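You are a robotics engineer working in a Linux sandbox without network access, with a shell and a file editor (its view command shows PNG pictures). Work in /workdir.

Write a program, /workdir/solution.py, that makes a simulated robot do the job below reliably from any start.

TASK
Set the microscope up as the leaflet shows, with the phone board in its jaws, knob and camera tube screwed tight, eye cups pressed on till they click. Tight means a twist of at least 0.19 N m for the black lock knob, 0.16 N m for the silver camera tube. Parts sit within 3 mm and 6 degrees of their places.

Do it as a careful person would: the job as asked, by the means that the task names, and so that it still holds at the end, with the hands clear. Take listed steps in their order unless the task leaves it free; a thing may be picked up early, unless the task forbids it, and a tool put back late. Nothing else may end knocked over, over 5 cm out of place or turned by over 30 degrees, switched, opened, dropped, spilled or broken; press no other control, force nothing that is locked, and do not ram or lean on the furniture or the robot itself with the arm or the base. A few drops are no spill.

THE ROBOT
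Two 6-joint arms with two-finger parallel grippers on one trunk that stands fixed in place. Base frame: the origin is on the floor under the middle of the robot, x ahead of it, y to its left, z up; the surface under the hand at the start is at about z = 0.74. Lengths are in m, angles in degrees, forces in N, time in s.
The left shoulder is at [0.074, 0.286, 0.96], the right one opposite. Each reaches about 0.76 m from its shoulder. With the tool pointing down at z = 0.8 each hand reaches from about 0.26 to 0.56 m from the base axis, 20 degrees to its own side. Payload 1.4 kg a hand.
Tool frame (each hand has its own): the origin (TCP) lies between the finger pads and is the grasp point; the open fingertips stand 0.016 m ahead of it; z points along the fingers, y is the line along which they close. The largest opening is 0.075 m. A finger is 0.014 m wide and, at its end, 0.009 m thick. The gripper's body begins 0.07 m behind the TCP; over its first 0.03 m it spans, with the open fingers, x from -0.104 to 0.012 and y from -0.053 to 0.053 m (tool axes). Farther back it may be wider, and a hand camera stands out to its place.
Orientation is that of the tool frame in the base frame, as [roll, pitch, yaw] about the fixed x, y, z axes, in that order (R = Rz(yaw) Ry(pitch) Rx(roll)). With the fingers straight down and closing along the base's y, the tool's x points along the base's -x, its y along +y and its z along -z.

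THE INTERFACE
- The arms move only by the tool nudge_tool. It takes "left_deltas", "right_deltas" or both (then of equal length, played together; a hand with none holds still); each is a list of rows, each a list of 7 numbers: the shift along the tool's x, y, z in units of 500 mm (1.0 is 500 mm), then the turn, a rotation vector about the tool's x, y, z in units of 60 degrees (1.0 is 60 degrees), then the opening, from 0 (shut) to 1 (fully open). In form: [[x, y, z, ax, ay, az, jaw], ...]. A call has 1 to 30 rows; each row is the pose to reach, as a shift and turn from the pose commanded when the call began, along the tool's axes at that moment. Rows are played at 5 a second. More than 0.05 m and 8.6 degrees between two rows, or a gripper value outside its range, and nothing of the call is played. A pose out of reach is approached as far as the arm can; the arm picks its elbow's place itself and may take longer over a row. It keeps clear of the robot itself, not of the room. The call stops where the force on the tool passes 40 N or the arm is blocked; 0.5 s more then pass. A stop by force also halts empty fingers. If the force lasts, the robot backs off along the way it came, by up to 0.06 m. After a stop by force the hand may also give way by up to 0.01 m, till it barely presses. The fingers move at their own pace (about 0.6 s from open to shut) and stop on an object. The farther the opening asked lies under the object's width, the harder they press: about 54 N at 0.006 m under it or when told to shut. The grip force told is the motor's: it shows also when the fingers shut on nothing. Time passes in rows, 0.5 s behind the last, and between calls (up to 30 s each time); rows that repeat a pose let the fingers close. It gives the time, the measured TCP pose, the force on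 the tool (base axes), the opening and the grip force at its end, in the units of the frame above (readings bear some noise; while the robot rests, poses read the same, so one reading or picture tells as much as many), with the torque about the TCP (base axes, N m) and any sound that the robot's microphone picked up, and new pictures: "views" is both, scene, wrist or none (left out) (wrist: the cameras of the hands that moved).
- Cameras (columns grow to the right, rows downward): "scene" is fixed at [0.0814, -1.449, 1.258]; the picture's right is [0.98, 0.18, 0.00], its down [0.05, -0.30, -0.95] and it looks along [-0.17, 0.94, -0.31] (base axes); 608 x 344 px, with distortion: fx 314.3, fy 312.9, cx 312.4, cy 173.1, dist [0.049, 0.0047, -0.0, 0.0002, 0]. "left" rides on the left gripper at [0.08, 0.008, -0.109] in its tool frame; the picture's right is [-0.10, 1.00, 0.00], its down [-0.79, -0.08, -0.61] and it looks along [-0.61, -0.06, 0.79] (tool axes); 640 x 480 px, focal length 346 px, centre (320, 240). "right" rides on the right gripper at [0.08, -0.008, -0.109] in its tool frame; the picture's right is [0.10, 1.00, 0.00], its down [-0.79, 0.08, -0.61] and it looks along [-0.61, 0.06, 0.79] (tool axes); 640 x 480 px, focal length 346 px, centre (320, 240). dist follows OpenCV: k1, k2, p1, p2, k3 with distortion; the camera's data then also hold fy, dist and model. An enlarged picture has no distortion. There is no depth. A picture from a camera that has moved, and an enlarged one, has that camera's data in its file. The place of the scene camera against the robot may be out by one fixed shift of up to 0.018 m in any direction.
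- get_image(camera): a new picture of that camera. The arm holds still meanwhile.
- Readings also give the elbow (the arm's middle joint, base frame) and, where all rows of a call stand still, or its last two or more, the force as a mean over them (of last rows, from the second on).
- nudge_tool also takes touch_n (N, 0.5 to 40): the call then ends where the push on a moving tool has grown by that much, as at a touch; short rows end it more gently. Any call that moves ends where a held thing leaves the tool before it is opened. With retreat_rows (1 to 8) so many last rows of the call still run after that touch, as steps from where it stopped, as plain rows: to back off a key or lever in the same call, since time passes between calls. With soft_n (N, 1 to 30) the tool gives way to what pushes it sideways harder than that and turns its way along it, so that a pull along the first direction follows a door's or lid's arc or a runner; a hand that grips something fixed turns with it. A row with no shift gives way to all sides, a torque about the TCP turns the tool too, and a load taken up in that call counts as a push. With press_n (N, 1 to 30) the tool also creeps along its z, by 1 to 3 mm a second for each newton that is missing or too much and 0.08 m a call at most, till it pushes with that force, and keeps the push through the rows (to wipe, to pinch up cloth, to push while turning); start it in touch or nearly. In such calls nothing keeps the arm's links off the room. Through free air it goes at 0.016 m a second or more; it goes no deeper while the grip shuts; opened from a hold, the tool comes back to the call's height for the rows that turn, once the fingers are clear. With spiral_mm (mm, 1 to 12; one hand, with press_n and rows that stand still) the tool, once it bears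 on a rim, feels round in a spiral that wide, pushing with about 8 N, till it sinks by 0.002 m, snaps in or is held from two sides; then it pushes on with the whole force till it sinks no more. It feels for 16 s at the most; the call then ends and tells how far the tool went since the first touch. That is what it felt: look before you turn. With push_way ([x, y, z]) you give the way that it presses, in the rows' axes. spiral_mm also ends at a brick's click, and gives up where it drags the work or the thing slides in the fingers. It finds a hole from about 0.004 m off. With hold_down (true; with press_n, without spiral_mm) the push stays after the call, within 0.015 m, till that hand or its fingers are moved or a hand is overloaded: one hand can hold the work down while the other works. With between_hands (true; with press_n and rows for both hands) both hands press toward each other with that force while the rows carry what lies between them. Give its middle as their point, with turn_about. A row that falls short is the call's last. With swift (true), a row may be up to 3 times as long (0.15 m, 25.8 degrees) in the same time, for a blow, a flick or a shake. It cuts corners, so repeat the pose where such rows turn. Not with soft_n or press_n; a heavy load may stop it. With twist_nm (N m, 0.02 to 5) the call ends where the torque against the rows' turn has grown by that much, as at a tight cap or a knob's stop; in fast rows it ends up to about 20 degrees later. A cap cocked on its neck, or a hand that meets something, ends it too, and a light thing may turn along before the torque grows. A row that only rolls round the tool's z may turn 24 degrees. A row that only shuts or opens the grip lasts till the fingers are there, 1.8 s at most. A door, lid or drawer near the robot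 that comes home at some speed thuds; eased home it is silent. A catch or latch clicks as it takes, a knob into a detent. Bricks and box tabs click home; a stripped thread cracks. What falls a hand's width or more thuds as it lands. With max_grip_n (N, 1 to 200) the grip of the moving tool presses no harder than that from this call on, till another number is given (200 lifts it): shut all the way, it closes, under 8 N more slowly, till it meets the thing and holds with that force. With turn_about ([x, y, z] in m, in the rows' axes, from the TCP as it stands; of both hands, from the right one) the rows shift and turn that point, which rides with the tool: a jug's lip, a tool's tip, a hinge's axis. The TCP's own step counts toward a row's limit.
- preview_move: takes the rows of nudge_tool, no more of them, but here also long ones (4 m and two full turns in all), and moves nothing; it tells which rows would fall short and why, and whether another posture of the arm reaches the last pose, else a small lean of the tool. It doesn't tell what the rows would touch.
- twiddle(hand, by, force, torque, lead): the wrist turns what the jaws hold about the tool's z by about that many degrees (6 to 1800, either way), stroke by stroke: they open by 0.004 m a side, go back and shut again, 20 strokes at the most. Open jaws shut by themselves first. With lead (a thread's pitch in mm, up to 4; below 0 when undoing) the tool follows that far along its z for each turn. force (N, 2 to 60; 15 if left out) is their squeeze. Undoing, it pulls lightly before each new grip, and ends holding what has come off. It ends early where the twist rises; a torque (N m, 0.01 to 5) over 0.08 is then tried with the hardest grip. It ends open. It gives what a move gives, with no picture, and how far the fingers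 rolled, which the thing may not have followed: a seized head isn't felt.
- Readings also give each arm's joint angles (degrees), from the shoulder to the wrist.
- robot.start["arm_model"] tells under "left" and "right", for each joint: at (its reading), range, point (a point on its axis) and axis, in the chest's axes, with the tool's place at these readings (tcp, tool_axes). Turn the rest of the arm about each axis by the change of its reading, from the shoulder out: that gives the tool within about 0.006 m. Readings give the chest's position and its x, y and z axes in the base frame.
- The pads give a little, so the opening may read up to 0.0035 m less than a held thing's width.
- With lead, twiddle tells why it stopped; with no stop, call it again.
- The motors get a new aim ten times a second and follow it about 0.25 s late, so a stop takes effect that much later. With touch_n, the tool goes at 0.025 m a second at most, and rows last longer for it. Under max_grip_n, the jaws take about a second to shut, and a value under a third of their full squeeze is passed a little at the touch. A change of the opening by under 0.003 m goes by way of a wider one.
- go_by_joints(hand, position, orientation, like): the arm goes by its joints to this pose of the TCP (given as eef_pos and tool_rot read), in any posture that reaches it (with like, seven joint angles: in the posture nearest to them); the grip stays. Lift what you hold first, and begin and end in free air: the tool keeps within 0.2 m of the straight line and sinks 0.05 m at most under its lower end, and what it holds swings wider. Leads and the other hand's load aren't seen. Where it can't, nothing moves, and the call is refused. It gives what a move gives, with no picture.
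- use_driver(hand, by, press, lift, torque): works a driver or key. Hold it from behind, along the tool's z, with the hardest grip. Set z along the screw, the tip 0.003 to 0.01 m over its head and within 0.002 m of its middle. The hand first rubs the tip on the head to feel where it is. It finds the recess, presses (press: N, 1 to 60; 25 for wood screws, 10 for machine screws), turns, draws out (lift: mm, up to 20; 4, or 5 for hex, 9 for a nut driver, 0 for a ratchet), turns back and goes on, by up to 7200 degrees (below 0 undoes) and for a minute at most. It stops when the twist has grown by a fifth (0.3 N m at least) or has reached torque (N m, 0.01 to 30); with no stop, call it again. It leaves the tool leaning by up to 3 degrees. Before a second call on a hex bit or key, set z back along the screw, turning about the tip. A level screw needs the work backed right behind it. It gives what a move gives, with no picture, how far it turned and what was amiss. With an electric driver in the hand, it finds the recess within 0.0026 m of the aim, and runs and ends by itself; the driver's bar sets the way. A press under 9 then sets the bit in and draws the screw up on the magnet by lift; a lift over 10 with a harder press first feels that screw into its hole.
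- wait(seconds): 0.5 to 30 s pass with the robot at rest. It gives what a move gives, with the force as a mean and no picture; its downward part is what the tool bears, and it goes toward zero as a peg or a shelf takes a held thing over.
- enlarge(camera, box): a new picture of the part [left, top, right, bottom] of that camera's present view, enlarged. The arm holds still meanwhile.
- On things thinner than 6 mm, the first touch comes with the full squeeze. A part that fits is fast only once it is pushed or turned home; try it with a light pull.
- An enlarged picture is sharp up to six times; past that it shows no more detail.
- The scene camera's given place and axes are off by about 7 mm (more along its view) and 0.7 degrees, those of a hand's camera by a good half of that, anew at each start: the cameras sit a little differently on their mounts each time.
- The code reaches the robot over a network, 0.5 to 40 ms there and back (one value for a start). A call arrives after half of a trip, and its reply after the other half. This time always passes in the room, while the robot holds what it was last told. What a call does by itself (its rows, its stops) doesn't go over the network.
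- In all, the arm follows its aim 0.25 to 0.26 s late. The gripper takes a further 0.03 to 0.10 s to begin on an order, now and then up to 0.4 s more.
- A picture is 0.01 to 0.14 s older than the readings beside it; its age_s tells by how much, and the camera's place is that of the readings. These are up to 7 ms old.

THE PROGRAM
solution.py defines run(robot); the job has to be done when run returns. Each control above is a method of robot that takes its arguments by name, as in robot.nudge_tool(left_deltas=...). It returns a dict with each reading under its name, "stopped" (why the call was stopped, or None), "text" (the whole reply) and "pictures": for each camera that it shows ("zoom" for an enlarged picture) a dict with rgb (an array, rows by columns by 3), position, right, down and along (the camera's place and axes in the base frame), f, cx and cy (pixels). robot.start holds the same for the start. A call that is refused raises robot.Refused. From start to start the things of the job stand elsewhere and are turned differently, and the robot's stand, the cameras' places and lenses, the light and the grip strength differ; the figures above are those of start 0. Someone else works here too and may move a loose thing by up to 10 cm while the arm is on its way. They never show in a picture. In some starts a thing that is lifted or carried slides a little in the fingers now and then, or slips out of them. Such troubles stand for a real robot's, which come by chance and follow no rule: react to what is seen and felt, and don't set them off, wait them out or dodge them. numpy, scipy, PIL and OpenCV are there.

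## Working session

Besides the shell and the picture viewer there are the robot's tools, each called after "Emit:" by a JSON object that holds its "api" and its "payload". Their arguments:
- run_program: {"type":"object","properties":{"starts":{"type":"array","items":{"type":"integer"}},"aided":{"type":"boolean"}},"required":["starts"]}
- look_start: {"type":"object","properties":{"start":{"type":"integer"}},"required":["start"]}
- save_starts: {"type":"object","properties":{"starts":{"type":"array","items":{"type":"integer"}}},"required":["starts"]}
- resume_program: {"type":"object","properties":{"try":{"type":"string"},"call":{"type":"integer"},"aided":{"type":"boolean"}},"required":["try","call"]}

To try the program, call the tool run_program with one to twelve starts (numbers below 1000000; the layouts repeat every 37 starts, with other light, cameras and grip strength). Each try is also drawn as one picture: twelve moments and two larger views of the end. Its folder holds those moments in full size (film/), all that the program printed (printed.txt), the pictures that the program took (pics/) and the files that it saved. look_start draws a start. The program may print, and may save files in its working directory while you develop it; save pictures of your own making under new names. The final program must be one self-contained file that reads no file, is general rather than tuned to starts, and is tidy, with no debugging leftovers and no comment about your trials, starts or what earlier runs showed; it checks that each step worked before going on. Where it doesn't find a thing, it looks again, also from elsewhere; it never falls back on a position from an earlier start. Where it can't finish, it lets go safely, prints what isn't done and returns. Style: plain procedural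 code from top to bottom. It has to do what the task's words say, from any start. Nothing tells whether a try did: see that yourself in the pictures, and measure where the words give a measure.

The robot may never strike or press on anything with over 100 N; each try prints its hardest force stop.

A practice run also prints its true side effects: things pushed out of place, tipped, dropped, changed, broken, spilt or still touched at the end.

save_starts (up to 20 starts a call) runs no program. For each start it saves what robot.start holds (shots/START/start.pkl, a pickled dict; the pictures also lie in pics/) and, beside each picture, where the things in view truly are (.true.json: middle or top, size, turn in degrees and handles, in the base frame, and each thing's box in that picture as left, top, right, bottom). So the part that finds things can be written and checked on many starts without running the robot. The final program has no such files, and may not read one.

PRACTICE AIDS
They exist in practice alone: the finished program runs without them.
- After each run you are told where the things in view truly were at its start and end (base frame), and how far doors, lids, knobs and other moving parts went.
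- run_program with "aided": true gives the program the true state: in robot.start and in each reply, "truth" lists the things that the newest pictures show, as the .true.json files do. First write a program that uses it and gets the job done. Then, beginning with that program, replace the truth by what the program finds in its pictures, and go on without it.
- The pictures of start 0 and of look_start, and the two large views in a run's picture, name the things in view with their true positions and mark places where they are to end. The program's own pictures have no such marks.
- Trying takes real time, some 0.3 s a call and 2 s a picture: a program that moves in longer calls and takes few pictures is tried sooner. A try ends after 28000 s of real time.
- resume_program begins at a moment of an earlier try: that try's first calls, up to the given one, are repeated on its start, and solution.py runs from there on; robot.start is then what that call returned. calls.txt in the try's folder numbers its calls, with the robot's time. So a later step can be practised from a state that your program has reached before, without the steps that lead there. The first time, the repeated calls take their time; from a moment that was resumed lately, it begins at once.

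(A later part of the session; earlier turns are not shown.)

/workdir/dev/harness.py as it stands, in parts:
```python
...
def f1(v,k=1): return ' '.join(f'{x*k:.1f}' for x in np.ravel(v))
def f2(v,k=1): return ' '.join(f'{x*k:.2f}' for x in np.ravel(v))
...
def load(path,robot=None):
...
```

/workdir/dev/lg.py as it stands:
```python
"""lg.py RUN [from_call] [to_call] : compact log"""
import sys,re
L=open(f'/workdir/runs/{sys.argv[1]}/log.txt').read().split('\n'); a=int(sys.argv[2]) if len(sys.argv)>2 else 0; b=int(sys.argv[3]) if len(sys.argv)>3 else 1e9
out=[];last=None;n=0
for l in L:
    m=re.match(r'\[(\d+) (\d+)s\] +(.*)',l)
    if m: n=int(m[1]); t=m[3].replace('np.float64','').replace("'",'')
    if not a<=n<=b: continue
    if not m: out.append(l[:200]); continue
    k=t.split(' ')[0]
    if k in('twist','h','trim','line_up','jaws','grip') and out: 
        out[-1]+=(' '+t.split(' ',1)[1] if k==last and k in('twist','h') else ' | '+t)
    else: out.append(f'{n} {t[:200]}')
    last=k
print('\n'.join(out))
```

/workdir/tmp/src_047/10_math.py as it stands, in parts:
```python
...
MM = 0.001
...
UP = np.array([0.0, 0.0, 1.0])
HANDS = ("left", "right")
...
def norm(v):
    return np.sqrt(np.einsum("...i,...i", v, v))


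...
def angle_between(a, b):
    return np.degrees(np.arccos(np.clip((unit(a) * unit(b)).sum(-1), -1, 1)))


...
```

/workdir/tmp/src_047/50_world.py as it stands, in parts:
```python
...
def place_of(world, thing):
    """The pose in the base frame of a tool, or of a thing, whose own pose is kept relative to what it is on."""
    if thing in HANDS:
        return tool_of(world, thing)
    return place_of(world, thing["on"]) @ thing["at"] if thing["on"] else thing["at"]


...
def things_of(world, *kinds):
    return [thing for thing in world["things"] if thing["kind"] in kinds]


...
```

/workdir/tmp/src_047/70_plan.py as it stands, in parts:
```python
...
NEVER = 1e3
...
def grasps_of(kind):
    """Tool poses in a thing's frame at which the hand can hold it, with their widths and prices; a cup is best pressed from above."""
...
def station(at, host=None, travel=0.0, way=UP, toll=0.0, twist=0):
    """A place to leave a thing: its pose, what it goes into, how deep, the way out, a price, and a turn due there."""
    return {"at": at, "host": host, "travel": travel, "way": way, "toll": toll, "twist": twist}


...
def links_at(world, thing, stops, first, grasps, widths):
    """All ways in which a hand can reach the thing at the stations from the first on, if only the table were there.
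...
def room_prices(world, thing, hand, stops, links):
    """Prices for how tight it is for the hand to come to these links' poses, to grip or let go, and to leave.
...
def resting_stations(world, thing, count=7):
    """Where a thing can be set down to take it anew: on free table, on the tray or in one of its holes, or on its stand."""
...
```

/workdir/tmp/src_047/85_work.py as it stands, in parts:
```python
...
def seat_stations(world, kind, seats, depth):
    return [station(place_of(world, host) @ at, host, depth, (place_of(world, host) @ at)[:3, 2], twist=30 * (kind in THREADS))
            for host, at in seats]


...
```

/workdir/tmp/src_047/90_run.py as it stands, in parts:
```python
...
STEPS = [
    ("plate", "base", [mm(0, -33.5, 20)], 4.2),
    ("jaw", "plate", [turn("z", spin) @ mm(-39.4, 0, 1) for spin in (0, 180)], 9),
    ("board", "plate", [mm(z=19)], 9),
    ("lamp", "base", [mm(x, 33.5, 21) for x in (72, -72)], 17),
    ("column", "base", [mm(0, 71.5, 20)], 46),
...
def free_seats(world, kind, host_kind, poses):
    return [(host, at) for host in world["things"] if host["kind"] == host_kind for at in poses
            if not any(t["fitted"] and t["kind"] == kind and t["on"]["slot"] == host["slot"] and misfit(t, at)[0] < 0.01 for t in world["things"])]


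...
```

```bash
cd /workdir; python dev/why.py runs/047_start36/s12.pkl:12; python dev/lg.py 047_start36 | grep -n -E "STATE|MOVE|SHOVE|PRINT|FAILED" | tail -60 | cut -c1-170
```

```text
cup 512.2 353.8 747.6 tilt 0.5 yaw -13.7 base 433.7 -71.8 98.8
  stop 0 left 3604 ok:2921 table:285 lim:144 tray:87 box:50 cup:26
  stop 1 left 245 ok:60 eyepiece:37 lim:17 camera:8 camera+eyepiece:15 knob+camera:5
  stop 1 right 348 ok:170 lim:42 camera:31 eyepiece:2 camera+eyepiece:9 lim+eyepiece:6
  stop 2 left 298 ok:204 camera:24 lim:20 knob+camera:5 lim+camera:4 tube+camera:3
  stop 2 right 332 ok:116 lim:32 eyepiece:21 camera:19 lim+camera:12 camera+eyepiece:12
cup 377.2 328.1 747.6 tilt 0.3 yaw -15.0 base 433.7 -71.8 98.8
  stop 0 left 4135 ok:3486 table:343 tray:235 lim:16 table+tray:47 lim+table:5
  stop 1 left 245 ok:60 eyepiece:37 lim:17 camera:8 camera+eyepiece:15 knob+camera:5
  stop 1 right 348 ok:170 lim:42 camera:31 eyepiece:2 camera+eyepiece:9 lim+eyepiece:6
  stop 2 left 298 ok:204 camera:24 lim:20 knob+camera:5 lim+camera:4 tube+camera:3
  stop 2 right 333 ok:116 lim:32 eyepiece:21 camera:19 lim+camera:12 camera+eyepiece:12
665:923 MOVE cup None
667:923 MOVE cup None
668:923 MOVE cup None
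669:923 SHOVE cup (left, 12.5 21.7 0.0, , 34)
683:934 MOVE cup None
684:934 MOVE cup None
686:934 MOVE cup None
687:934 MOVE cup None
688:934 SHOVE cup (left, -45.0 0.0 0.0, , 10)
702:945 MOVE cup None
703:945 MOVE cup None
705:945 MOVE cup None
706:945 MOVE cup None
707:945 SHOVE cup (left, 12.5 21.7 0.0, , 7)
721:956 MOVE cup None
722:956 MOVE cup None
724:956 MOVE cup None
725:956 MOVE cup None
726:956 SHOVE cup (left, 17.7 -17.7 0.0, , 1)
740:967 MOVE cup None
741:967 MOVE cup None
743:967 MOVE cup None
744:967 MOVE cup None
745:967 SHOVE cup (left, -24.1 6.5 0.0, , 11)
759:978 MOVE cup None
760:978 MOVE cup None
762:978 MOVE cup None
763:978 MOVE cup None
764:978 SHOVE cup (left, 21.7 -12.5 0.0, , 6)
778:990 MOVE cup None
779:990 MOVE cup None
781:990 MOVE cup None
782:990 MOVE cup None
783:990 SHOVE cup (left, -6.5 24.1 0.0, , 3)
797:1001 MOVE cup None
798:1001 MOVE cup None
800:1001 MOVE cup None
801:1001 MOVE cup None
802:1001 SHOVE cup (left, 25.0 0.0 0.0, , 10)
816:1012 MOVE cup None
817:1012 MOVE cup None
819:1012 MOVE cup None
820:1012 MOVE cup None
821:1012 PRINT Trying again: no way was found to bring the cup to its place.
822:1012 MOVE cup None
823:1012 MOVE cup None
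825:1012 MOVE cup None
826:1012 MOVE cup None
827:1012 PRINT Trying again: no way was found to bring the cup to its place.
828:1012 MOVE cup None
829:1012 MOVE cup None
831:1012 MOVE cup None
832:1012 MOVE cup None
833:1012 PRINT Trying again: no way was found to bring the cup to its place.
834:1012 MOVE cup None
835:1012 MOVE cup None
837:1012 MOVE cup None
838:1012 MOVE cup None
839:1012 FAILED cup Trouble(no way was found to bring the cup to its place)
840:1017 STATE s13 after failed cup
```

```bash
cd /workdir; ls runs/047_start36 | grep -v -E "^v|^search" | head -40; cat dev/top.py | head -30; cat dev/lg.py
```

```text
calls.txt
f12.pkl
film
film.png
log.txt
pics
printed.txt
rec.pkl
s0.pkl
s1.pkl
s10.pkl
s11.pkl
s12.pkl
s13.pkl
s2.pkl
s3.pkl
s4.pkl
s5.pkl
s6.pkl
s7.pkl
s8.pkl
s9.pkl
solution.py
truth.pkl
"""top.py S:STEP:x,y .. : plan view of a world round a place (x up, y left), 50 mm grid"""
import sys; sys.path.insert(0,'/workdir/dev')
from harness import *
def plan(w,c,half=.13,n=300):
    im=np.full((n,n,3),255,np.uint8); P=lambda p:np.int32(np.stack([(c[1]-p[...,1]),(c[0]-p[...,0])],-1)/half*n/2+n/2)
    for g in np.arange(-.7,.9,.05):
        cv2.line(im,P(np.array([g,-1])),P(np.array([g,1])),(235,235,235)); cv2.line(im,P(np.array([-1,g])),P(np.array([1,g])),(235,235,235))
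    cv2.line(im,P(np.array([.167,-.47])),P(np.array([.167,.47])),(0,0,255))
    F=[]
    for t in present(w):
        at=place_of(w,t); pts=apply(at,t['shape']['points'])
        for f,p,nn in zip(t['shape']['faces'],t['shape']['paints'],t['shape']['normals']@at[:3,:3].T):
            if nn[2]>.05: F.append((pts[f][:,2].mean()+1e-4*(PALETTE[p].sum()<150),P(pts[f]),tuple(map(int,np.clip(PALETTE[p][::-1]*(.6+.4*nn[2])+20,0,235)))))
    for z,p,col in sorted(F,key=lambda f:f[0]): cv2.fillConvexPoly(im,p,col)
    cv2.rectangle(im,(0,0),(n-1,n-1),0); return im
if __name__=='__main__':
    ims=[]
    for a in sys.argv[1:]:
        s,i,c=a.split(':'); w=load(f'/workdir/tmp/dry{s}_{i}.pkl' if '/' not in s else s)[1]; ims.append((a,plan(w,eval(c))))
    tile(ims,4,flip=False)
"""lg.py RUN [from_call] [to_call] : compact log"""
import sys,re
L=open(f'/workdir/runs/{sys.argv[1]}/log.txt').read().split('\n'); a=int(sys.argv[2]) if len(sys.argv)>2 else 0; b=int(sys.argv[3]) if len(sys.argv)>3 else 1e9
out=[];last=None;n=0
for l in L:
    m=re.match(r'\[(\d+) (\d+)s\] +(.*)',l)
    if m: n=int(m[1]); t=m[3].replace('np.float64','').replace("'",'')
    if not a<=n<=b: continue
    if not m: out.append(l[:200]); continue
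    k=t.split(' ')[0]
    if k in('twist','h','trim','line_up','jaws','grip') and out: 
        out[-1]+=(' '+t.split(' ',1)[1] if k==last and k in('twist','h') else ' | '+t)
    else: out.append(f'{n} {t[:200]}')
    last=k
print('\n'.join(out))
```

```bash
cd /workdir; cat > tmp/c36.py <<'E'
import sys; sys.path.insert(0,'/workdir/dev')
from harness import *
from collections import Counter
w=load(sys.argv[1])[1]
step=STEPS[12]; kind='cup'
goals=seat_stations(w,kind,free_seats(w,*step[:3]),step[3]*MM)
for g in goals: print('goal',f1(g['at'][:3,3],1e3),f2(g['at'][:3,2]))
thing=things_of(w,'cup')[0]
g,wd,gp=grasps_of(kind); stops=[station(place_of(w,thing),travel=thing['sunk'])]+goals
stops+=resting_stations(w,thing)
print(len(stops), Counter(int(angle_between(s['at'][:3,2],UP)) for s in stops))
L=np.concatenate(links_at(w,thing,stops,0,g,wd))
ang=np.round(np.degrees(np.arctan2(g[:,0,2],-g[:,2,2])),1); short=np.round(norm(g[:,:3,3]-[0,0,.011])*1e3,1)
for name,sel in (('table',L['stop']==0),('g1',L['stop']==1),('g2',L['stop']==2),('rest',L['stop']>2)):
  for h,hand in enumerate(HANDS):
    l=L[sel&(L['hand']==h)]
    if len(l)>6000: l=l[np.random.default_rng(0).permutation(len(l))[:6000]]
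    if not len(l): continue
    p=room_prices(w,thing,hand,stops,l)
    ok=l[p<NEVER]
    print(name,hand,len(l),len(ok),sorted(Counter(map(float,ang[ok['grasp']])).items()))
    if name[0]=='g': print('   all',sorted(Counter(map(float,ang[l['grasp']])).items()))
print(sorted(set(zip(map(float,ang),map(float,short)))))
E
python tmp/c36.py runs/047_start36/s12.pkl; grep -n -A14 '"cup"' src/30_parts.py src/35_kinds.py | head -60
```

```text
goal 524.3 -89.2 967.1 0.44 0.06 0.89
goal 515.6 -29.2 967.0 0.44 0.06 0.89
14 Counter({0: 12, 26: 2})
table left 530 354 [(-22.5, 21), (-15.0, 24), (-7.5, 36), (0.0, 48), (7.5, 48), (15.0, 45), (22.5, 45), (30.0, 42), (37.5, 33), (45.0, 12)]
g1 left 246 60 [(67.5, 19), (75.0, 28), (82.5, 7), (90.0, 6)]
   all [(60.0, 10), (67.5, 25), (75.0, 30), (82.5, 30), (90.0, 36), (97.5, 35), (105.0, 30), (112.5, 25), (120.0, 20), (127.5, 5)]
g1 right 348 170 [(60.0, 22), (67.5, 30), (75.0, 34), (82.5, 29), (90.0, 26), (97.5, 14), (105.0, 10), (112.5, 5)]
   all [(-82.5, 3), (-75.0, 5), (-67.5, 5), (52.5, 19), (60.0, 30), (67.5, 35), (75.0, 40), (82.5, 40), (90.0, 39), (97.5, 35), (105.0, 35), (112.5, 35), (120.0, 27)]
g2 left 298 204 [(60.0, 20), (67.5, 30), (75.0, 35), (82.5, 35), (90.0, 35), (97.5, 24), (105.0, 15), (112.5, 10)]
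   all [(-75.0, 3), (52.5, 10), (60.0, 25), (67.5, 30), (75.0, 35), (82.5, 35), (90.0, 40), (97.5, 40), (105.0, 30), (112.5, 25), (120.0, 20), (127.5, 5)]
g2 right 332 116 [(60.0, 15), (67.5, 30), (75.0, 34), (82.5, 17), (90.0, 16), (97.5, 4)]
   all [(-82.5, 5), (52.5, 10), (60.0, 25), (67.5, 32), (75.0, 40), (82.5, 37), (90.0, 35), (97.5, 39), (105.0, 40), (112.5, 35), (120.0, 30), (127.5, 4)]
rest left 3850 1560 [(-22.5, 63), (-15.0, 133), (-7.5, 162), (0.0, 174), (7.5, 222), (15.0, 216), (22.5, 204), (30.0, 122), (37.5, 118), (45.0, 109), (52.5, 37)]
rest right 4088 2263 [(-22.5, 170), (-15.0, 270), (-7.5, 288), (0.0, 279), (7.5, 260), (15.0, 263), (22.5, 264), (30.0, 164), (37.5, 157), (45.0, 135), (52.5, 13)]
[(-172.5, 0.0), (-172.5, 5.0), (-172.5, 9.0), (-172.5, 11.5), (-172.5, 13.5), (-165.0, 0.0), (-165.0, 5.0), (-165.0, 9.0), (-165.0, 11.5), (-165.0, 13.5), (-157.5, 0.0), (-157.5, 5.0), (-157.5, 9.0), (-157.5, 11.5), (-157.5, 13.5), (-150.0, 0.0), (-150.0, 5.0), (-150.0, 9.0), (-150.0, 11.5), (-150.0, 13.5), (-142.5, 0.0), (-142.5, 5.0), (-142.5, 9.0), (-142.5, 11.5), (-142.5, 13.5), (-135.0, 0.0), (-135.0, 5.0), (-135.0, 9.0), (-135.0, 11.5), (-135.0, 13.5), (-127.5, 0.0), (-127.5, 5.0), (-127.5, 9.0), (-127.5, 11.5), (-127.5, 13.5), (-120.0, 0.0), (-120.0, 5.0), (-120.0, 9.0), (-120.0, 11.5), (-120.0, 13.5), (-112.5, 0.0), (-112.5, 5.0), (-112.5, 9.0), (-112.5, 11.5), (-112.5, 13.5), (-105.0, 0.0), (-105.0, 5.0), (-105.0, 9.0), (-105.0, 11.5), (-105.0, 13.5), (-97.5, 0.0), (-97.5, 5.0), (-97.5, 9.0), (-97.5, 11.5), (-97.5, 13.5), (-90.0, 0.0), (-90.0, 5.0), (-90.0, 9.0), (-90.0, 11.5), (-90.0, 13.5), (-82.5, 0.0), (-82.5, 5.0), (-82.5, 9.0), (-82.5, 11.5), (-82.5, 13.5), (-75.0, 0.0), (-75.0, 5.0), (-75.0, 9.0), (-75.0, 11.5), (-75.0, 13.5), (-67.5, 0.0), (-67.5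, 5.0), (-67.5, 9.0), (-67.5, 11.5), (-67.5, 13.5), (-60.0, 0.0), (-60.0, 5.0), (-60.0, 9.0), (-60.0, 11.5), (-60.0, 13.5), (-52.5, 0.0), (-52.5, 5.0), (-52.5, 9.0), (-52.5, 11.5), (-52.5, 13.5), (-45.0, 0.0), (-45.0, 5.0), (-45.0, 9.0), (-45.0, 11.5), (-45.0, 13.5), (-37.5, 0.0), (-37.5, 5.0), (-37.5, 9.0), (-37.5, 11.5), (-37.5, 13.5), (-30.0, 0.0), (-30.0, 5.0), (-30.0, 9.0), (-30.0, 11.5), (-30.0, 13.5), (-22.5, 0.0), (-22.5, 5.0), (-22.5, 9.0), (-22.5, 11.5), (-22.5, 13.5), (-15.0, 0.0), (-15.0, 5.0), (-15.0, 9.0), (-15.0, 11.5), (-15.0, 13.5), (-7.5, 0.0), (-7.5, 5.0), (-7.5, 9.0), (-7.5, 11.5), (-7.5, 13.5), (0.0, 0.0), (0.0, 5.0), (0.0, 9.0), (0.0, 11.5), (0.0, 13.5), (7.5, 0.0), (7.5, 5.0), (7.5, 9.0), (7.5, 11.5), (7.5, 13.5), (15.0, 0.0), (15.0, 5.0), (15.0, 9.0), (15.0, 11.5), (15.0, 13.5), (22.5, 0.0), (22.5, 5.0), (22.5, 9.0), (22.5, 11.5), (22.5, 13.5), (30.0, 0.0), (30.0, 5.0), (30.0, 9.0), (30.0, 11.5), (30.0, 13.5), (37.5, 0.0), (37.5, 5.0), (37.5, 9.0), (37.5, 11.5), (37.5, 13.5), (45.0, 0.0), (45.0, 5.0), (45.0, 9.0), (45.0, 11.5), (45.0, 13.5), (52.5, 0.0), (52.5, 5.0), (52.5, 9.0), (52.5, 11.5), (52.5, 13.5), (60.0, 0.0), (60.0, 5.0), (60.0, 9.0), (60.0, 11.5), (60.0, 13.5), (67.5, 0.0), (67.5, 5.0), (67.5, 9.0), (67.5, 11.5), (67.5, 13.5), (75.0, 0.0), (75.0, 5.0), (75.0, 9.0), (75.0, 11.5), (75.0, 13.5), (82.5, 0.0), (82.5, 5.0), (82.5, 9.0), (82.5, 11.5), (82.5, 13.5), (90.0, 0.0), (90.0, 5.0), (90.0, 9.0), (90.0, 11.5), (90.0, 13.5), (97.5, 0.0), (97.5, 5.0), (97.5, 9.0), (97.5, 11.5), (97.5, 13.5), (105.0, 0.0), (105.0, 5.0), (105.0, 9.0), (105.0, 11.5), (105.0, 13.5), (112.5, 0.0), (112.5, 5.0), (112.5, 9.0), (112.5, 11.5), (112.5, 13.5), (120.0, 0.0), (120.0, 5.0), (120.0, 9.0), (120.0, 11.5), (120.0, 13.5), (127.5, 0.0), (127.5, 5.0), (127.5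, 9.0), (127.5, 11.5), (127.5, 13.5), (135.0, 0.0), (135.0, 5.0), (135.0, 9.0), (135.0, 11.5), (135.0, 13.5), (142.5, 0.0), (142.5, 5.0), (142.5, 9.0), (142.5, 11.5), (142.5, 13.5), (150.0, 0.0), (150.0, 5.0), (150.0, 9.0), (150.0, 11.5), (150.0, 13.5), (157.5, 0.0), (157.5, 5.0), (157.5, 9.0), (157.5, 11.5), (157.5, 13.5), (165.0, 0.0), (165.0, 5.0), (165.0, 9.0), (165.0, 11.5), (165.0, 13.5), (172.5, 0.0), (172.5, 5.0), (172.5, 9.0), (172.5, 11.5), (172.5, 13.5), (180.0, 0.0), (180.0, 5.0), (180.0, 9.0), (180.0, 11.5), (180.0, 13.5)]
src/35_kinds.py:52:    "eyepiece": (eyepiece_pieces, ROUND, 0.04), "cup": (cup_pieces, ROUND, 0.01),
src/35_kinds.py-53-}
src/35_kinds.py-54-BYSTANDERS = ("leaflet", "carton", "box")
src/35_kinds.py-55-LANDMARKS = set(KINDS) - {"stand", *BYSTANDERS}
src/35_kinds.py-56-TOP_HEAVY = ("jaw", "lamp")
src/35_kinds.py-57-PALE = ("plate", "column")
src/35_kinds.py:58:PAIRS = ("jaw", "lamp", "eyepiece", "cup")
src/35_kinds.py-59-
src/35_kinds.py-60-
src/35_kinds.py-61-@functools.cache
src/35_kinds.py-62-def shape_of(kind):
src/35_kinds.py-63-    return build(KINDS[kind][0]())
src/35_kinds.py-64-
src/35_kinds.py-65-
src/35_kinds.py-66-@functools.cache
src/35_kinds.py-67-def fingers_at(tenths):
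src/35_kinds.py-68-    return build(finger_pieces(tenths * MM / 10))
src/35_kinds.py-69-
src/35_kinds.py-70-
src/35_kinds.py-71-@functools.cache
src/35_kinds.py-72-def palm_shape():
```

```bash
cd /workdir; sed -n 1,164p src/10_math.py | grep -n -E "JOINT_LOW|JOINT_HIGH|def |slack" ; sed -n '/^def joints_for/,/^def weight/p' src/10_math.py
```

```text
18:JOINT_LOW = np.array([-100.0, -87.8, 26.0, -87.8, 17.0, -117.8])
19:JOINT_HIGH = np.array([100.0, 117.8, 174.8, 87.8, 163.0, 117.8])
25:def norm(v):
29:def unit(v):
34:def pose(rotation=None, place=(0, 0, 0)):
43:def shift(x=0.0, y=0.0, z=0.0):
47:def mm(x=0.0, y=0.0, z=0.0):
51:def crosser(v):
55:def turn(axis, degrees):
61:def inverse(m):
66:def apply(m, points):
73:def from_twist(twist):
77:def to_twist(m):
81:def adjoint(m):
89:def angle_of(m):
93:def angle_between(a, b):
97:def heading(m):
101:def shoulder_of(hand):
105:def link_frames(hand, q):
121:def forward(hand, q):
125:def joint_motions(hand, q):
132:def weight_torques(hand, q, load=NO_LOAD):
140:def joints_for(hand, tools):
162:def slack_of(q):
164:    return np.minimum(q - JOINT_LOW, JOINT_HIGH - q).min(-1)
def joints_for(hand, tools):
    """Joint angles for one or many tool poses; a pose out of reach gives a straight elbow."""
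    s = SIDE[hand]
    rot = tools[..., :3, :3]
    wrist = tools[..., :3, 3] + rot @ [WRIST_TO_TCP[2], 0, -WRIST_TO_TCP[0]] - shoulder_of(hand)[:3, 3]
    swing = np.arctan2(wrist[..., 1], wrist[..., 0])
    cos, sin = np.cos(swing)[..., None], np.sin(swing)[..., None]
    out = cos * rot[..., 0, :] + sin * rot[..., 1, :]
    across = cos * rot[..., 1, :] - sin * rot[..., 0, :]
    yaw = np.arcsin(np.clip(across[..., 2], -1, 1))
    pitch = (np.arctan2(-rot[..., 2, 2], out[..., 2]) + np.pi / 2) % (2 * np.pi) - np.pi / 2
    roll = np.arctan2(across[..., 0], across[..., 1])
    r = np.hypot(wrist[..., 0], wrist[..., 1]) - 0.02 - WRIST_LINK * np.cos(pitch)
    h = wrist[..., 2] + WRIST_LINK * np.sin(pitch)
    d, a, b = np.maximum(np.hypot(r, h), 1e-3), UPPER_ARM, norm(FOREARM)
    bend = np.arccos(np.clip((d * d - a * a - b * b) / (2 * a * b), -1, 1))
    shoulder = np.arctan2(r, h) - np.arccos(np.clip((a * a + d * d - b * b) / (2 * a * d), -1, 1))
    elbow = bend + np.arctan2(FOREARM[2], FOREARM[0])
    return np.degrees(np.stack([-s * swing, shoulder, elbow, pitch - shoulder - elbow + np.pi / 2,
                                np.pi / 2 + s * yaw, -s * roll], -1))


def slack_of(q):
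    """How many degrees joint angles keep from the arm's limits and from its stretched postures."""
    return np.minimum(q - JOINT_LOW, JOINT_HIGH - q).min(-1)
```

```bash
cd /workdir; grep -n -E "STAND_HEIGHT" src/*.py | head; sed -n '/^def stand_pieces/,/^def /p;/^def camera_pieces/,/^def /p;/^def cup_pieces/,/^def /p;/^def eyepiece_pieces/,/^def /p;/^def tray_pieces/,/^def /p;/^def knob_pieces/,/^def /p' src/30_parts.py src/35_kinds.py; sed -n 38,53p src/35_kinds.py; cat src/80_move.py | sed -n '/^def press/,/^def /p'
```

```text
src/35_kinds.py:7:STAND_HEIGHT = 12
src/35_kinds.py:40:    return [block(41, 24, 0, 4, "silver"), block(25, 7, 4, STAND_HEIGHT, "silver")]
src/60_search.py:307:    if thing["kind"] == "board" and abs(lowest - TABLE - STAND_HEIGHT * MM) < 0.002:
src/60_search.py:309:        put_thing(world, stand, at @ mm(z=-STAND_HEIGHT), spread_of(0.1, 0.1, 0.1, 0.1))
src/60_search.py:317:    rests, known, guesses = rests + [mm(z=STAND_HEIGHT)] * (kind == "board"), present(world), []
src/70_plan.py:360:        stops += [station(stand["at"] @ mm(z=STAND_HEIGHT) @ turn("z", spin), toll=3) for spin in range(0, 360, 15)]
def knob_pieces():
    return [drum(18.3, 0.5, 17.5, "black")]


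def body_pieces():
def camera_pieces():
    return [drum(11.5, 0, 21, "silver", bevel=1.5), drum(21, 20, 56, "red", bevel=2.5), patch(14, 14, 56, "glass", sides=28)]


def eyepiece_pieces():
def eyepiece_pieces():
    barrel = [(0, 22), (15, 22), (15, 29.3), (15, 32.7), (15, 45.5), (12, 45.5), (12, 50.7), (10.7, 52), (0, 52)]
    return [drum(11.5, 0, 23, "silver", bevel=2), lathe(barrel, ["black"] * 2 + ["white"] + ["black"] * 4 + ["glass"])]


def cup_pieces():
def cup_pieces():
    return [lathe([(12.3, 0), (17, 0), (17, 15), (14.8, 15), (12.3, 12.5), (12.3, 0)], "rubber")]


def finger_pieces(width):
def tray_pieces():
    return [block(110, 115, 0, 21, "foam")] + \
        [patch(*half, 21, "black", mm(*at), sides=0 if half[1] else 16) for _, at, half, _ in TRAY_HOLES]


# How dark the leaflet's panels are, row by row from the top, in squares of 15 mm.
LEAFLET_INK = """
    0101331112201430012100101110 0000111011101100001000010110 0013101110132201232011100210
    0489524441356425552145202320 0366213322433443242244114541 0000110001123233332100012321
    1101641134201641034201231142 0000110231000013210000010110 1043012631043005720021002510
    1066013531032003530022401420 1233024541133014442445523451 2444222321134111211454424431
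    1401442133001340001124554100 0100110011002884000019999200 0133212220000894000018999200
    0045412352002797100008999200 0035511553016786100008899200 1124421443111231111113333111"""
SHEET = turn("x", 60.5) @ mm(0, 156)


def leaflet_pieces():
def stand_pieces():
    return [block(41, 24, 0, 4, "silver"), block(25, 7, 4, STAND_HEIGHT, "silver")]


# For each kind: its pieces, into how many turns about its own z it looks the same, and its mass in kg.
ROUND = 24
KINDS = {
    "base": (base_pieces, 1, 1.5), "tray": (tray_pieces, 1, 0), "leaflet": (leaflet_pieces, 1, 0),
    "carton": (carton_pieces, 1, 0), "box": (box_pieces, 1, 0), "stand": (stand_pieces, 2, 0),
    "plate": (plate_pieces, 2, 0.07), "jaw": (jaw_pieces, 1, 0.02), "board": (board_pieces, 1, 0.01),
    "lamp": (lamp_pieces, 1, 0.04), "column": (column_pieces, 2, 0.24), "sleeve": (sleeve_pieces, 2, 0.09),
    "arm": (arm_pieces, 1, 0.25), "knob": (knob_pieces, ROUND, 0.03), "body": (body_pieces, 1, 0.64),
    "tube": (tube_pieces, ROUND, 0.03), "camera": (camera_pieces, ROUND, 0.06),
    "eyepiece": (eyepiece_pieces, ROUND, 0.04), "cup": (cup_pieces, ROUND, 0.01),
}
BYSTANDERS = ("leaflet", "carton", "box")
LANDMARKS = set(KINDS) - {"stand", *BYSTANDERS}
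TOP_HEAVY = ("jaw", "lamp")
PALE = ("plate", "column")
PAIRS = ("jaw", "lamp", "eyepiece", "cup")


@functools.cache
def shape_of(kind):

def stand_pieces():
    return [block(41, 24, 0, 4, "silver"), block(25, 7, 4, STAND_HEIGHT, "silver")]


# For each kind: its pieces, into how many turns about its own z it looks the same, and its mass in kg.
ROUND = 24
KINDS = {
    "base": (base_pieces, 1, 1.5), "tray": (tray_pieces, 1, 0), "leaflet": (leaflet_pieces, 1, 0),
    "carton": (carton_pieces, 1, 0), "box": (box_pieces, 1, 0), "stand": (stand_pieces, 2, 0),
    "plate": (plate_pieces, 2, 0.07), "jaw": (jaw_pieces, 1, 0.02), "board": (board_pieces, 1, 0.01),
    "lamp": (lamp_pieces, 1, 0.04), "column": (column_pieces, 2, 0.24), "sleeve": (sleeve_pieces, 2, 0.09),
    "arm": (arm_pieces, 1, 0.25), "knob": (knob_pieces, ROUND, 0.03), "body": (body_pieces, 1, 0.64),
    "tube": (tube_pieces, ROUND, 0.03), "camera": (camera_pieces, ROUND, 0.06),
    "eyepiece": (eyepiece_pieces, ROUND, 0.04), "cup": (cup_pieces, ROUND, 0.01),
}
def press(world, hand, touching, point, force):
    """From this posture, in which the tool or its load touches something, presses on a point with a force (N)."""
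    torques = torques_for(hand, touching, point, force)
    aim = touching + SOFTNESS * torques + np.clip(torques / 0.3, -1, 1) * lag_of(world, hand, touching)
    play(world, hand, np.linspace(world[hand]["aim"], aim - sag_of(world, hand, touching), 4)[1:])


def withdraw(world, hand, way, pace=0.008):
```

```bash
cd /workdir; for r in runs/046_start* runs/047_start*; do s=${r#runs/}; python dev/lg.py $s | awk '/STATE s12/{f=1} f' | grep -E "MOVE cup.*goal|SOUND" | cut -c1-90 | awk -v s=$s 'BEGIN{printf "%s: ", s} /MOVE/{printf "[%s %s %s t%s] ", $1,$4,$5,$8} /SOUND/{printf "snap@%s ", $1} END{print ""}'; done
```

```text
046_start20: [696 (left, (0.5), t20,] snap@703 [713 (left, (0.57), t33,] snap@734 
046_start21: [780 (left, (0.42), t21,] snap@786 [796 (left, (0.54), t34,] snap@805 
046_start22: [690 (right, (0.39), t26,] snap@696 [709 (left, (1.84), t41,] snap@715 
046_start23: [637 (left, (0.5), t32,] snap@646 [659 (left, (0.45), t21,] snap@664 
046_start24: [589 (right, (0.48), t26,] snap@594 [674 (right, (0.43), t26,] snap@679 
046_start25: [673 (left, (0.51), t26,] snap@679 [690 (left, (0.49), t30,] snap@695 
046_start26: [591 (left, (0.41), t19,] snap@597 [607 (left, (0.53), t15,] snap@614 
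046_start27: [557 (left, (0.46), t26,] snap@563 [573 (left, (0.53), t26,] snap@580 
046_start28: [595 (right, (0.56), t21,] snap@600 [628 (right, (0.57), t21,] snap@634 
046_start29: [833 (left, (0.51), t32,] snap@841 [854 (right, (1.37), t69,] [921 (right, (6.32), t69,] 
046_start30: 
046_start31: [564 (right, (0.49), t26,] snap@569 [597 (right, (0.5), t19,] snap@602 
047_start32: [745 (right, (0.46), t27,] snap@750 [780 (right, (0.56), t26,] snap@787 
047_start33: [787 (left, (0.51), t36,] snap@793 [803 (left, (0.56), t38,] snap@810 
047_start34: [660 (left, (0.48), t39,] snap@666 [679 (left, (0.67), t50,] snap@685 
047_start35: [679 (right, (0.48), t24,] snap@686 [779 (right, (0.76), t26,] snap@784 
047_start36: 
047_start39: [603 (left, (0.44), t26,] snap@607 [618 (left, (0.46), t19,] snap@626 
047_start40: [706 (left, (0.49), t19,] snap@712 [722 (left, (0.53), t26,] snap@728 
047_start45: [622 (left, (0.43), t20,] snap@630 [640 (left, (0.47), t26,] snap@646 
047_start49: [876 (right, (0.51), t29,] snap@882 
047_start50: [623 (right, (0.53), t26,] snap@629 [658 (right, (0.54), t26,] snap@665 
047_start51: [860 (left, (0.5), t26,] snap@867 [878 (left, (0.52), t26,] snap@884 
047_start52: [641 (left, (0.6), t12,] snap@650 [676 (right, (0.48), t26,] snap@681 
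```

```bash
cd /workdir; python dev/lg.py 046_start29 843 935 | cut -c1-200 | head -70; cat dev/rec.py; python dev/rec.py 046_start29 855 872
```

```text
843 jaws 44.5 0.0
844 follow 45.0 off(world) -0.7 0.9 -3.7 ang 0.7 F -0.2 4.7 -3.4
845 look cup 0.69/0.4 [-0.2 0.1 0.1 | 0.5 -0.1 -0.2]
845 MOVE cup (right, (7.16), 324.9 110.9 rest 89, tilt, 17, 59.7 46.8 83.0 32.7 88.7 -36.6)
850 look cup 0.47/0.9 [0.3 -1.6 0.6 | 0.1 0.5 0.4]
851 follow 37.0 off(world) -0.9 -0.7 -0.9 ang 0.3 F -3.2 -5.3 1.1 | jaws 32.3 55.8
853 follow 30.0 off(world) 0.5 -0.3 -1.2 ang 0.2 F -0.1 0.0 -3.2 | grip (0.51, slid, 1.1) | grip (0.51, slid, 1.2)
854 look cup 0.51/1.3 [0.4 0.0 0.7 | -0.4 1.4 0.0]
854 MOVE cup (right, (1.37), goal, tilt, 69, -0.3 2.8 138.2 57.6 21.5 39.4) | grip (0.48, slid, 1.2) | grip (0.48, slid, 1.3)
857 look base 0.81/0.9 ; body 0.64/1.9 ; arm 0.52/1.0 ; column None ; eyepiece 0.84/2.0 | line_up miss 0.55
860 follow 10.5 off(world) -2.1 0.4 7.5 ang 1.9 F -3.4 -1.9 4.4 | h 1.9
862 FAR -0.8 1.4 0.5 -6.4 7.3 0.5 None
863 FAR -1.0 2.0 0.6 -8.9 10.4 0.6 None
864 FAR -1.2 2.5 0.8 -11.8 14.0 0.8 None | h 1.1 1.1
866 follow 12.6 off(world) -0.2 0.4 0.4 ang 0.4 F -0.7 0.1 -1.2 | grip (0.53, slid, 0.5) | grip (0.53, slid, 0.6)
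867 look base 0.79/0.5 ; body 0.62/2.0 ; arm None ; column None ; eyepiece 0.86/1.0 | line_up miss 0.80
870 follow 10.5 off(world) -1.6 0.3 7.5 ang 2.1 F -4.0 -1.6 5.5 | h 1.6
872 FAR -0.8 1.4 0.3 -6.4 7.3 0.4 None
873 FAR -0.9 1.6 0.6 -9.2 10.3 1.0 None
874 FAR -1.3 2.2 0.8 -12.1 14.0 0.8 None | h 0.8 0.8
876 follow 13.0 off(world) 0.2 -0.0 0.5 ang 0.3 F 2.4 -2.0 -0.4 | line_up miss 0.47
879 follow 10.5 off(world) -2.9 0.8 9.4 ang 3.4 F -5.4 -2.5 6.0 | h 4.1
881 FAR -0.6 1.4 0.6 -6.0 6.8 0.5 None
882 FAR -0.8 1.9 0.7 -8.3 10.0 0.8 None
883 FAR -1.1 2.4 0.8 -11.1 13.7 1.3 None | h 1.6 1.6
885 follow 12.2 off(world) 0.8 0.4 0.9 ang 0.3 F 2.8 -3.3 -0.9 | grip (0.55, slid, 0.4) | grip (0.54, slid, 0.5)
886 look base 0.80/0.8 ; body 0.65/2.1 ; arm None ; column None ; eyepiece 0.82/0.6 | line_up miss 0.78
888 follow 10.5 off(world) -3.2 1.0 9.1 ang 3.6 F -4.9 -2.9 5.1 | h 4.0
890 FAR -0.7 1.3 0.3 -6.2 6.8 0.5 None
891 FAR -0.9 1.9 0.5 -8.5 9.9 0.5 None
892 FAR -1.2 2.2 0.9 -11.5 13.6 1.4 None | h 1.4 1.4
894 follow 12.6 off(world) 0.3 0.2 1.0 ang 0.3 F 2.8 -1.8 -0.5 | line_up miss 0.78
897 follow 10.5 off(world) -0.9 0.3 7.6 ang 2.3 F -4.6 -0.2 4.6 | h 1.5
899 FAR -0.7 1.2 0.3 -6.4 7.5 0.6 None
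900 FAR -0.9 1.7 0.5 -9.0 10.5 0.7 None
901 FAR -1.2 2.0 0.8 -12.0 14.2 0.9 None | h 0.9 0.9
903 follow 13.0 off(world) 0.5 -0.1 0.2 ang 0.4 F 2.6 -3.0 0.4 | grip (0.54, slid, 0.4) | grip (0.53, slid, 0.5)
904 look base 0.79/0.7 ; body 0.63/1.6 ; arm None ; column None ; eyepiece 0.85/0.8 | line_up miss 0.81
907 follow 10.5 off(world) -2.8 1.1 7.1 ang 1.8 F -3.2 -0.2 4.3 | h 1.8
909 FAR -0.7 1.2 0.3 -6.4 7.5 0.3 None
910 FAR -1.0 1.5 0.7 -9.1 10.5 0.7 None
911 FAR -1.3 2.0 0.8 -12.0 14.2 0.7 None | h 0.6 0.6
913 follow 13.2 off(world) -0.4 0.2 0.4 ang 0.4 F 2.4 -2.1 -0.4 | line_up miss 0.43
916 follow 10.5 off(world) -4.3 1.8 11.8 ang 3.5 F -2.8 -2.5 7.2 | h 7.0 7.0 7.0
917 follow 7.3 off(world) 0.1 0.4 0.6 ang 0.5 F 3.1 0.7 -0.1
917 PRINT Trying again: the cup did not go in.
917 FIND AGAIN base
921 look base 0.74/0.4
921 MOVE cup (right, (6.32), goal, tilt, 69, 0.2 2.2 138.6 56.9 21.4 40.6) | grip (0.49, slid, 1.0) | grip (0.36, slid, 26.1)
925 look base 0.82/0.7 ; body 0.63/1.7 ; arm 0.57/0.8 ; column None ; eyepiece 0.83/0.6 | line_up miss 1.04
928 follow 10.5 off(world) -2.0 0.1 6.8 ang 1.6 F -3.3 -2.7 4.7 | h 1.2
930 FAR -0.7 1.7 0.3 -6.3 7.3 0.2 None
931 FAR -0.9 1.9 0.5 -9.0 10.4 0.5 None
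932 FAR -1.2 2.4 0.7 -12.2 14.1 0.6 None | h 1.0 1.0
934 follow 12.8 off(world) 0.5 0.5 0.9 ang 0.4 F 0.9 -2.1 -1.2 | grip (0.53, slid, 0.5) | grip (0.53, slid, 0.6)
935 look base 0.81/0.6 ; body 0.66/1.4 ; arm None ; column None ; eyepiece 0.82/0.7
"""rec.py RUN from to : aims and readings"""
import sys; sys.path.insert(0,'/workdir/dev')
from harness import *
for r in pickle.load(open(f'runs/{sys.argv[1]}/rec.pkl','rb')):
    if int(sys.argv[2])<=r[0]<=int(sys.argv[3]): print(r[0],r[1][0],len(r[2]),'aim',f1(r[2][-1]),'| read',f1(r[3]),'| F',f1(r[5]),'T',f2(r[6]),f1(r[7],1e3))
856 r 41 aim -0.1 -0.4 138.5 59.2 21.6 39.0 | read -0.5 -1.6 138.2 59.9 22.2 40.3 | F 0.5 0.1 2.0 T -0.03 0.06 -0.01 32.3
857 r 2 aim -0.1 -0.4 138.5 59.2 21.6 39.0 | read -0.5 -1.5 138.2 59.3 22.3 40.0 | F -0.5 -1.5 1.7 T -0.03 0.07 -0.04 32.3
858 r 5 aim 0.5 -1.7 139.2 57.5 20.8 41.5 | read 0.1 -1.5 138.5 58.1 22.0 40.6 | F 2.0 -1.9 0.0 T -0.03 -0.02 0.01 32.3
859 r 5 aim 0.1 0.8 138.4 58.2 21.9 40.6 | read 0.1 0.0 138.5 58.0 22.0 40.8 | F -1.6 -0.2 0.5 T -0.02 0.00 -0.02 32.3
860 r 7 aim 0.1 4.1 138.6 54.4 21.3 41.0 | read 0.0 2.9 138.6 57.6 20.3 40.8 | F -3.4 -1.9 4.4 T -0.01 0.02 0.03 32.3
861 r 3 aim -0.8 4.3 138.8 53.3 25.5 40.8 | read -0.2 3.1 138.5 57.5 20.5 40.6 | F -4.5 -0.4 6.3 T 0.09 -0.08 0.01 32.3
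862 r 3 aim -1.0 4.7 138.9 51.2 28.1 40.9 | read -0.2 3.3 138.5 57.7 20.8 40.3 | F -5.2 -0.9 10.2 T 0.13 -0.03 -0.03 32.3
863 r 3 aim -1.3 5.3 139.2 48.7 31.4 40.8 | read -0.3 3.3 138.6 57.5 20.9 40.2 | F -5.7 -1.0 13.9 T 0.14 -0.08 0.01 32.3
864 r 3 aim -1.6 5.9 139.4 45.6 35.3 40.7 | read -0.4 3.4 138.6 57.4 21.3 39.9 | F -8.6 -0.8 19.1 T 0.16 -0.09 0.03 32.3
865 r 3 aim -0.4 3.9 138.5 55.2 22.8 40.7 | read -0.3 3.4 138.5 57.9 20.1 39.8 | F -3.8 -0.6 4.8 T -0.04 -0.12 0.04 32.3
866 r 4 aim 0.5 -2.9 138.4 58.0 22.0 41.5 | read 0.2 -1.8 138.6 58.9 21.2 40.9 | F -0.7 0.1 -1.2 T 0.00 0.03 0.02 32.3
867 r 2 aim 0.5 -2.9 138.4 58.0 22.0 41.5 | read 0.2 -1.8 138.5 59.0 21.2 40.8 | F -0.3 -0.7 -2.0 T 0.05 0.00 -0.02 32.3
868 r 5 aim 0.3 -1.9 138.4 59.0 21.1 40.8 | read -0.0 -1.9 138.6 59.0 21.2 41.0 | F 0.0 -1.9 -0.7 T 0.01 0.01 0.02 32.3
869 r 9 aim -0.0 1.9 138.4 59.0 21.1 41.0 | read -0.1 1.2 138.5 59.3 21.2 40.6 | F -1.5 0.5 0.5 T 0.01 -0.04 0.00 32.3
870 r 7 aim -0.0 4.2 138.4 54.8 21.4 40.6 | read -0.2 3.0 138.5 57.6 20.1 40.6 | F -4.0 -1.6 5.5 T -0.04 -0.01 0.04 32.3
871 r 3 aim -1.0 4.4 138.7 53.3 25.3 40.7 | read -0.4 3.4 138.5 57.7 20.4 40.3 | F -5.1 2.1 6.8 T 0.08 -0.03 0.06 32.3
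872 r 3 aim -1.2 4.9 138.9 51.2 27.9 40.7 | read -0.4 3.5 138.6 57.6 20.5 40.2 | F -4.8 0.1 11.2 T 0.23 0.02 0.04 32.3
```

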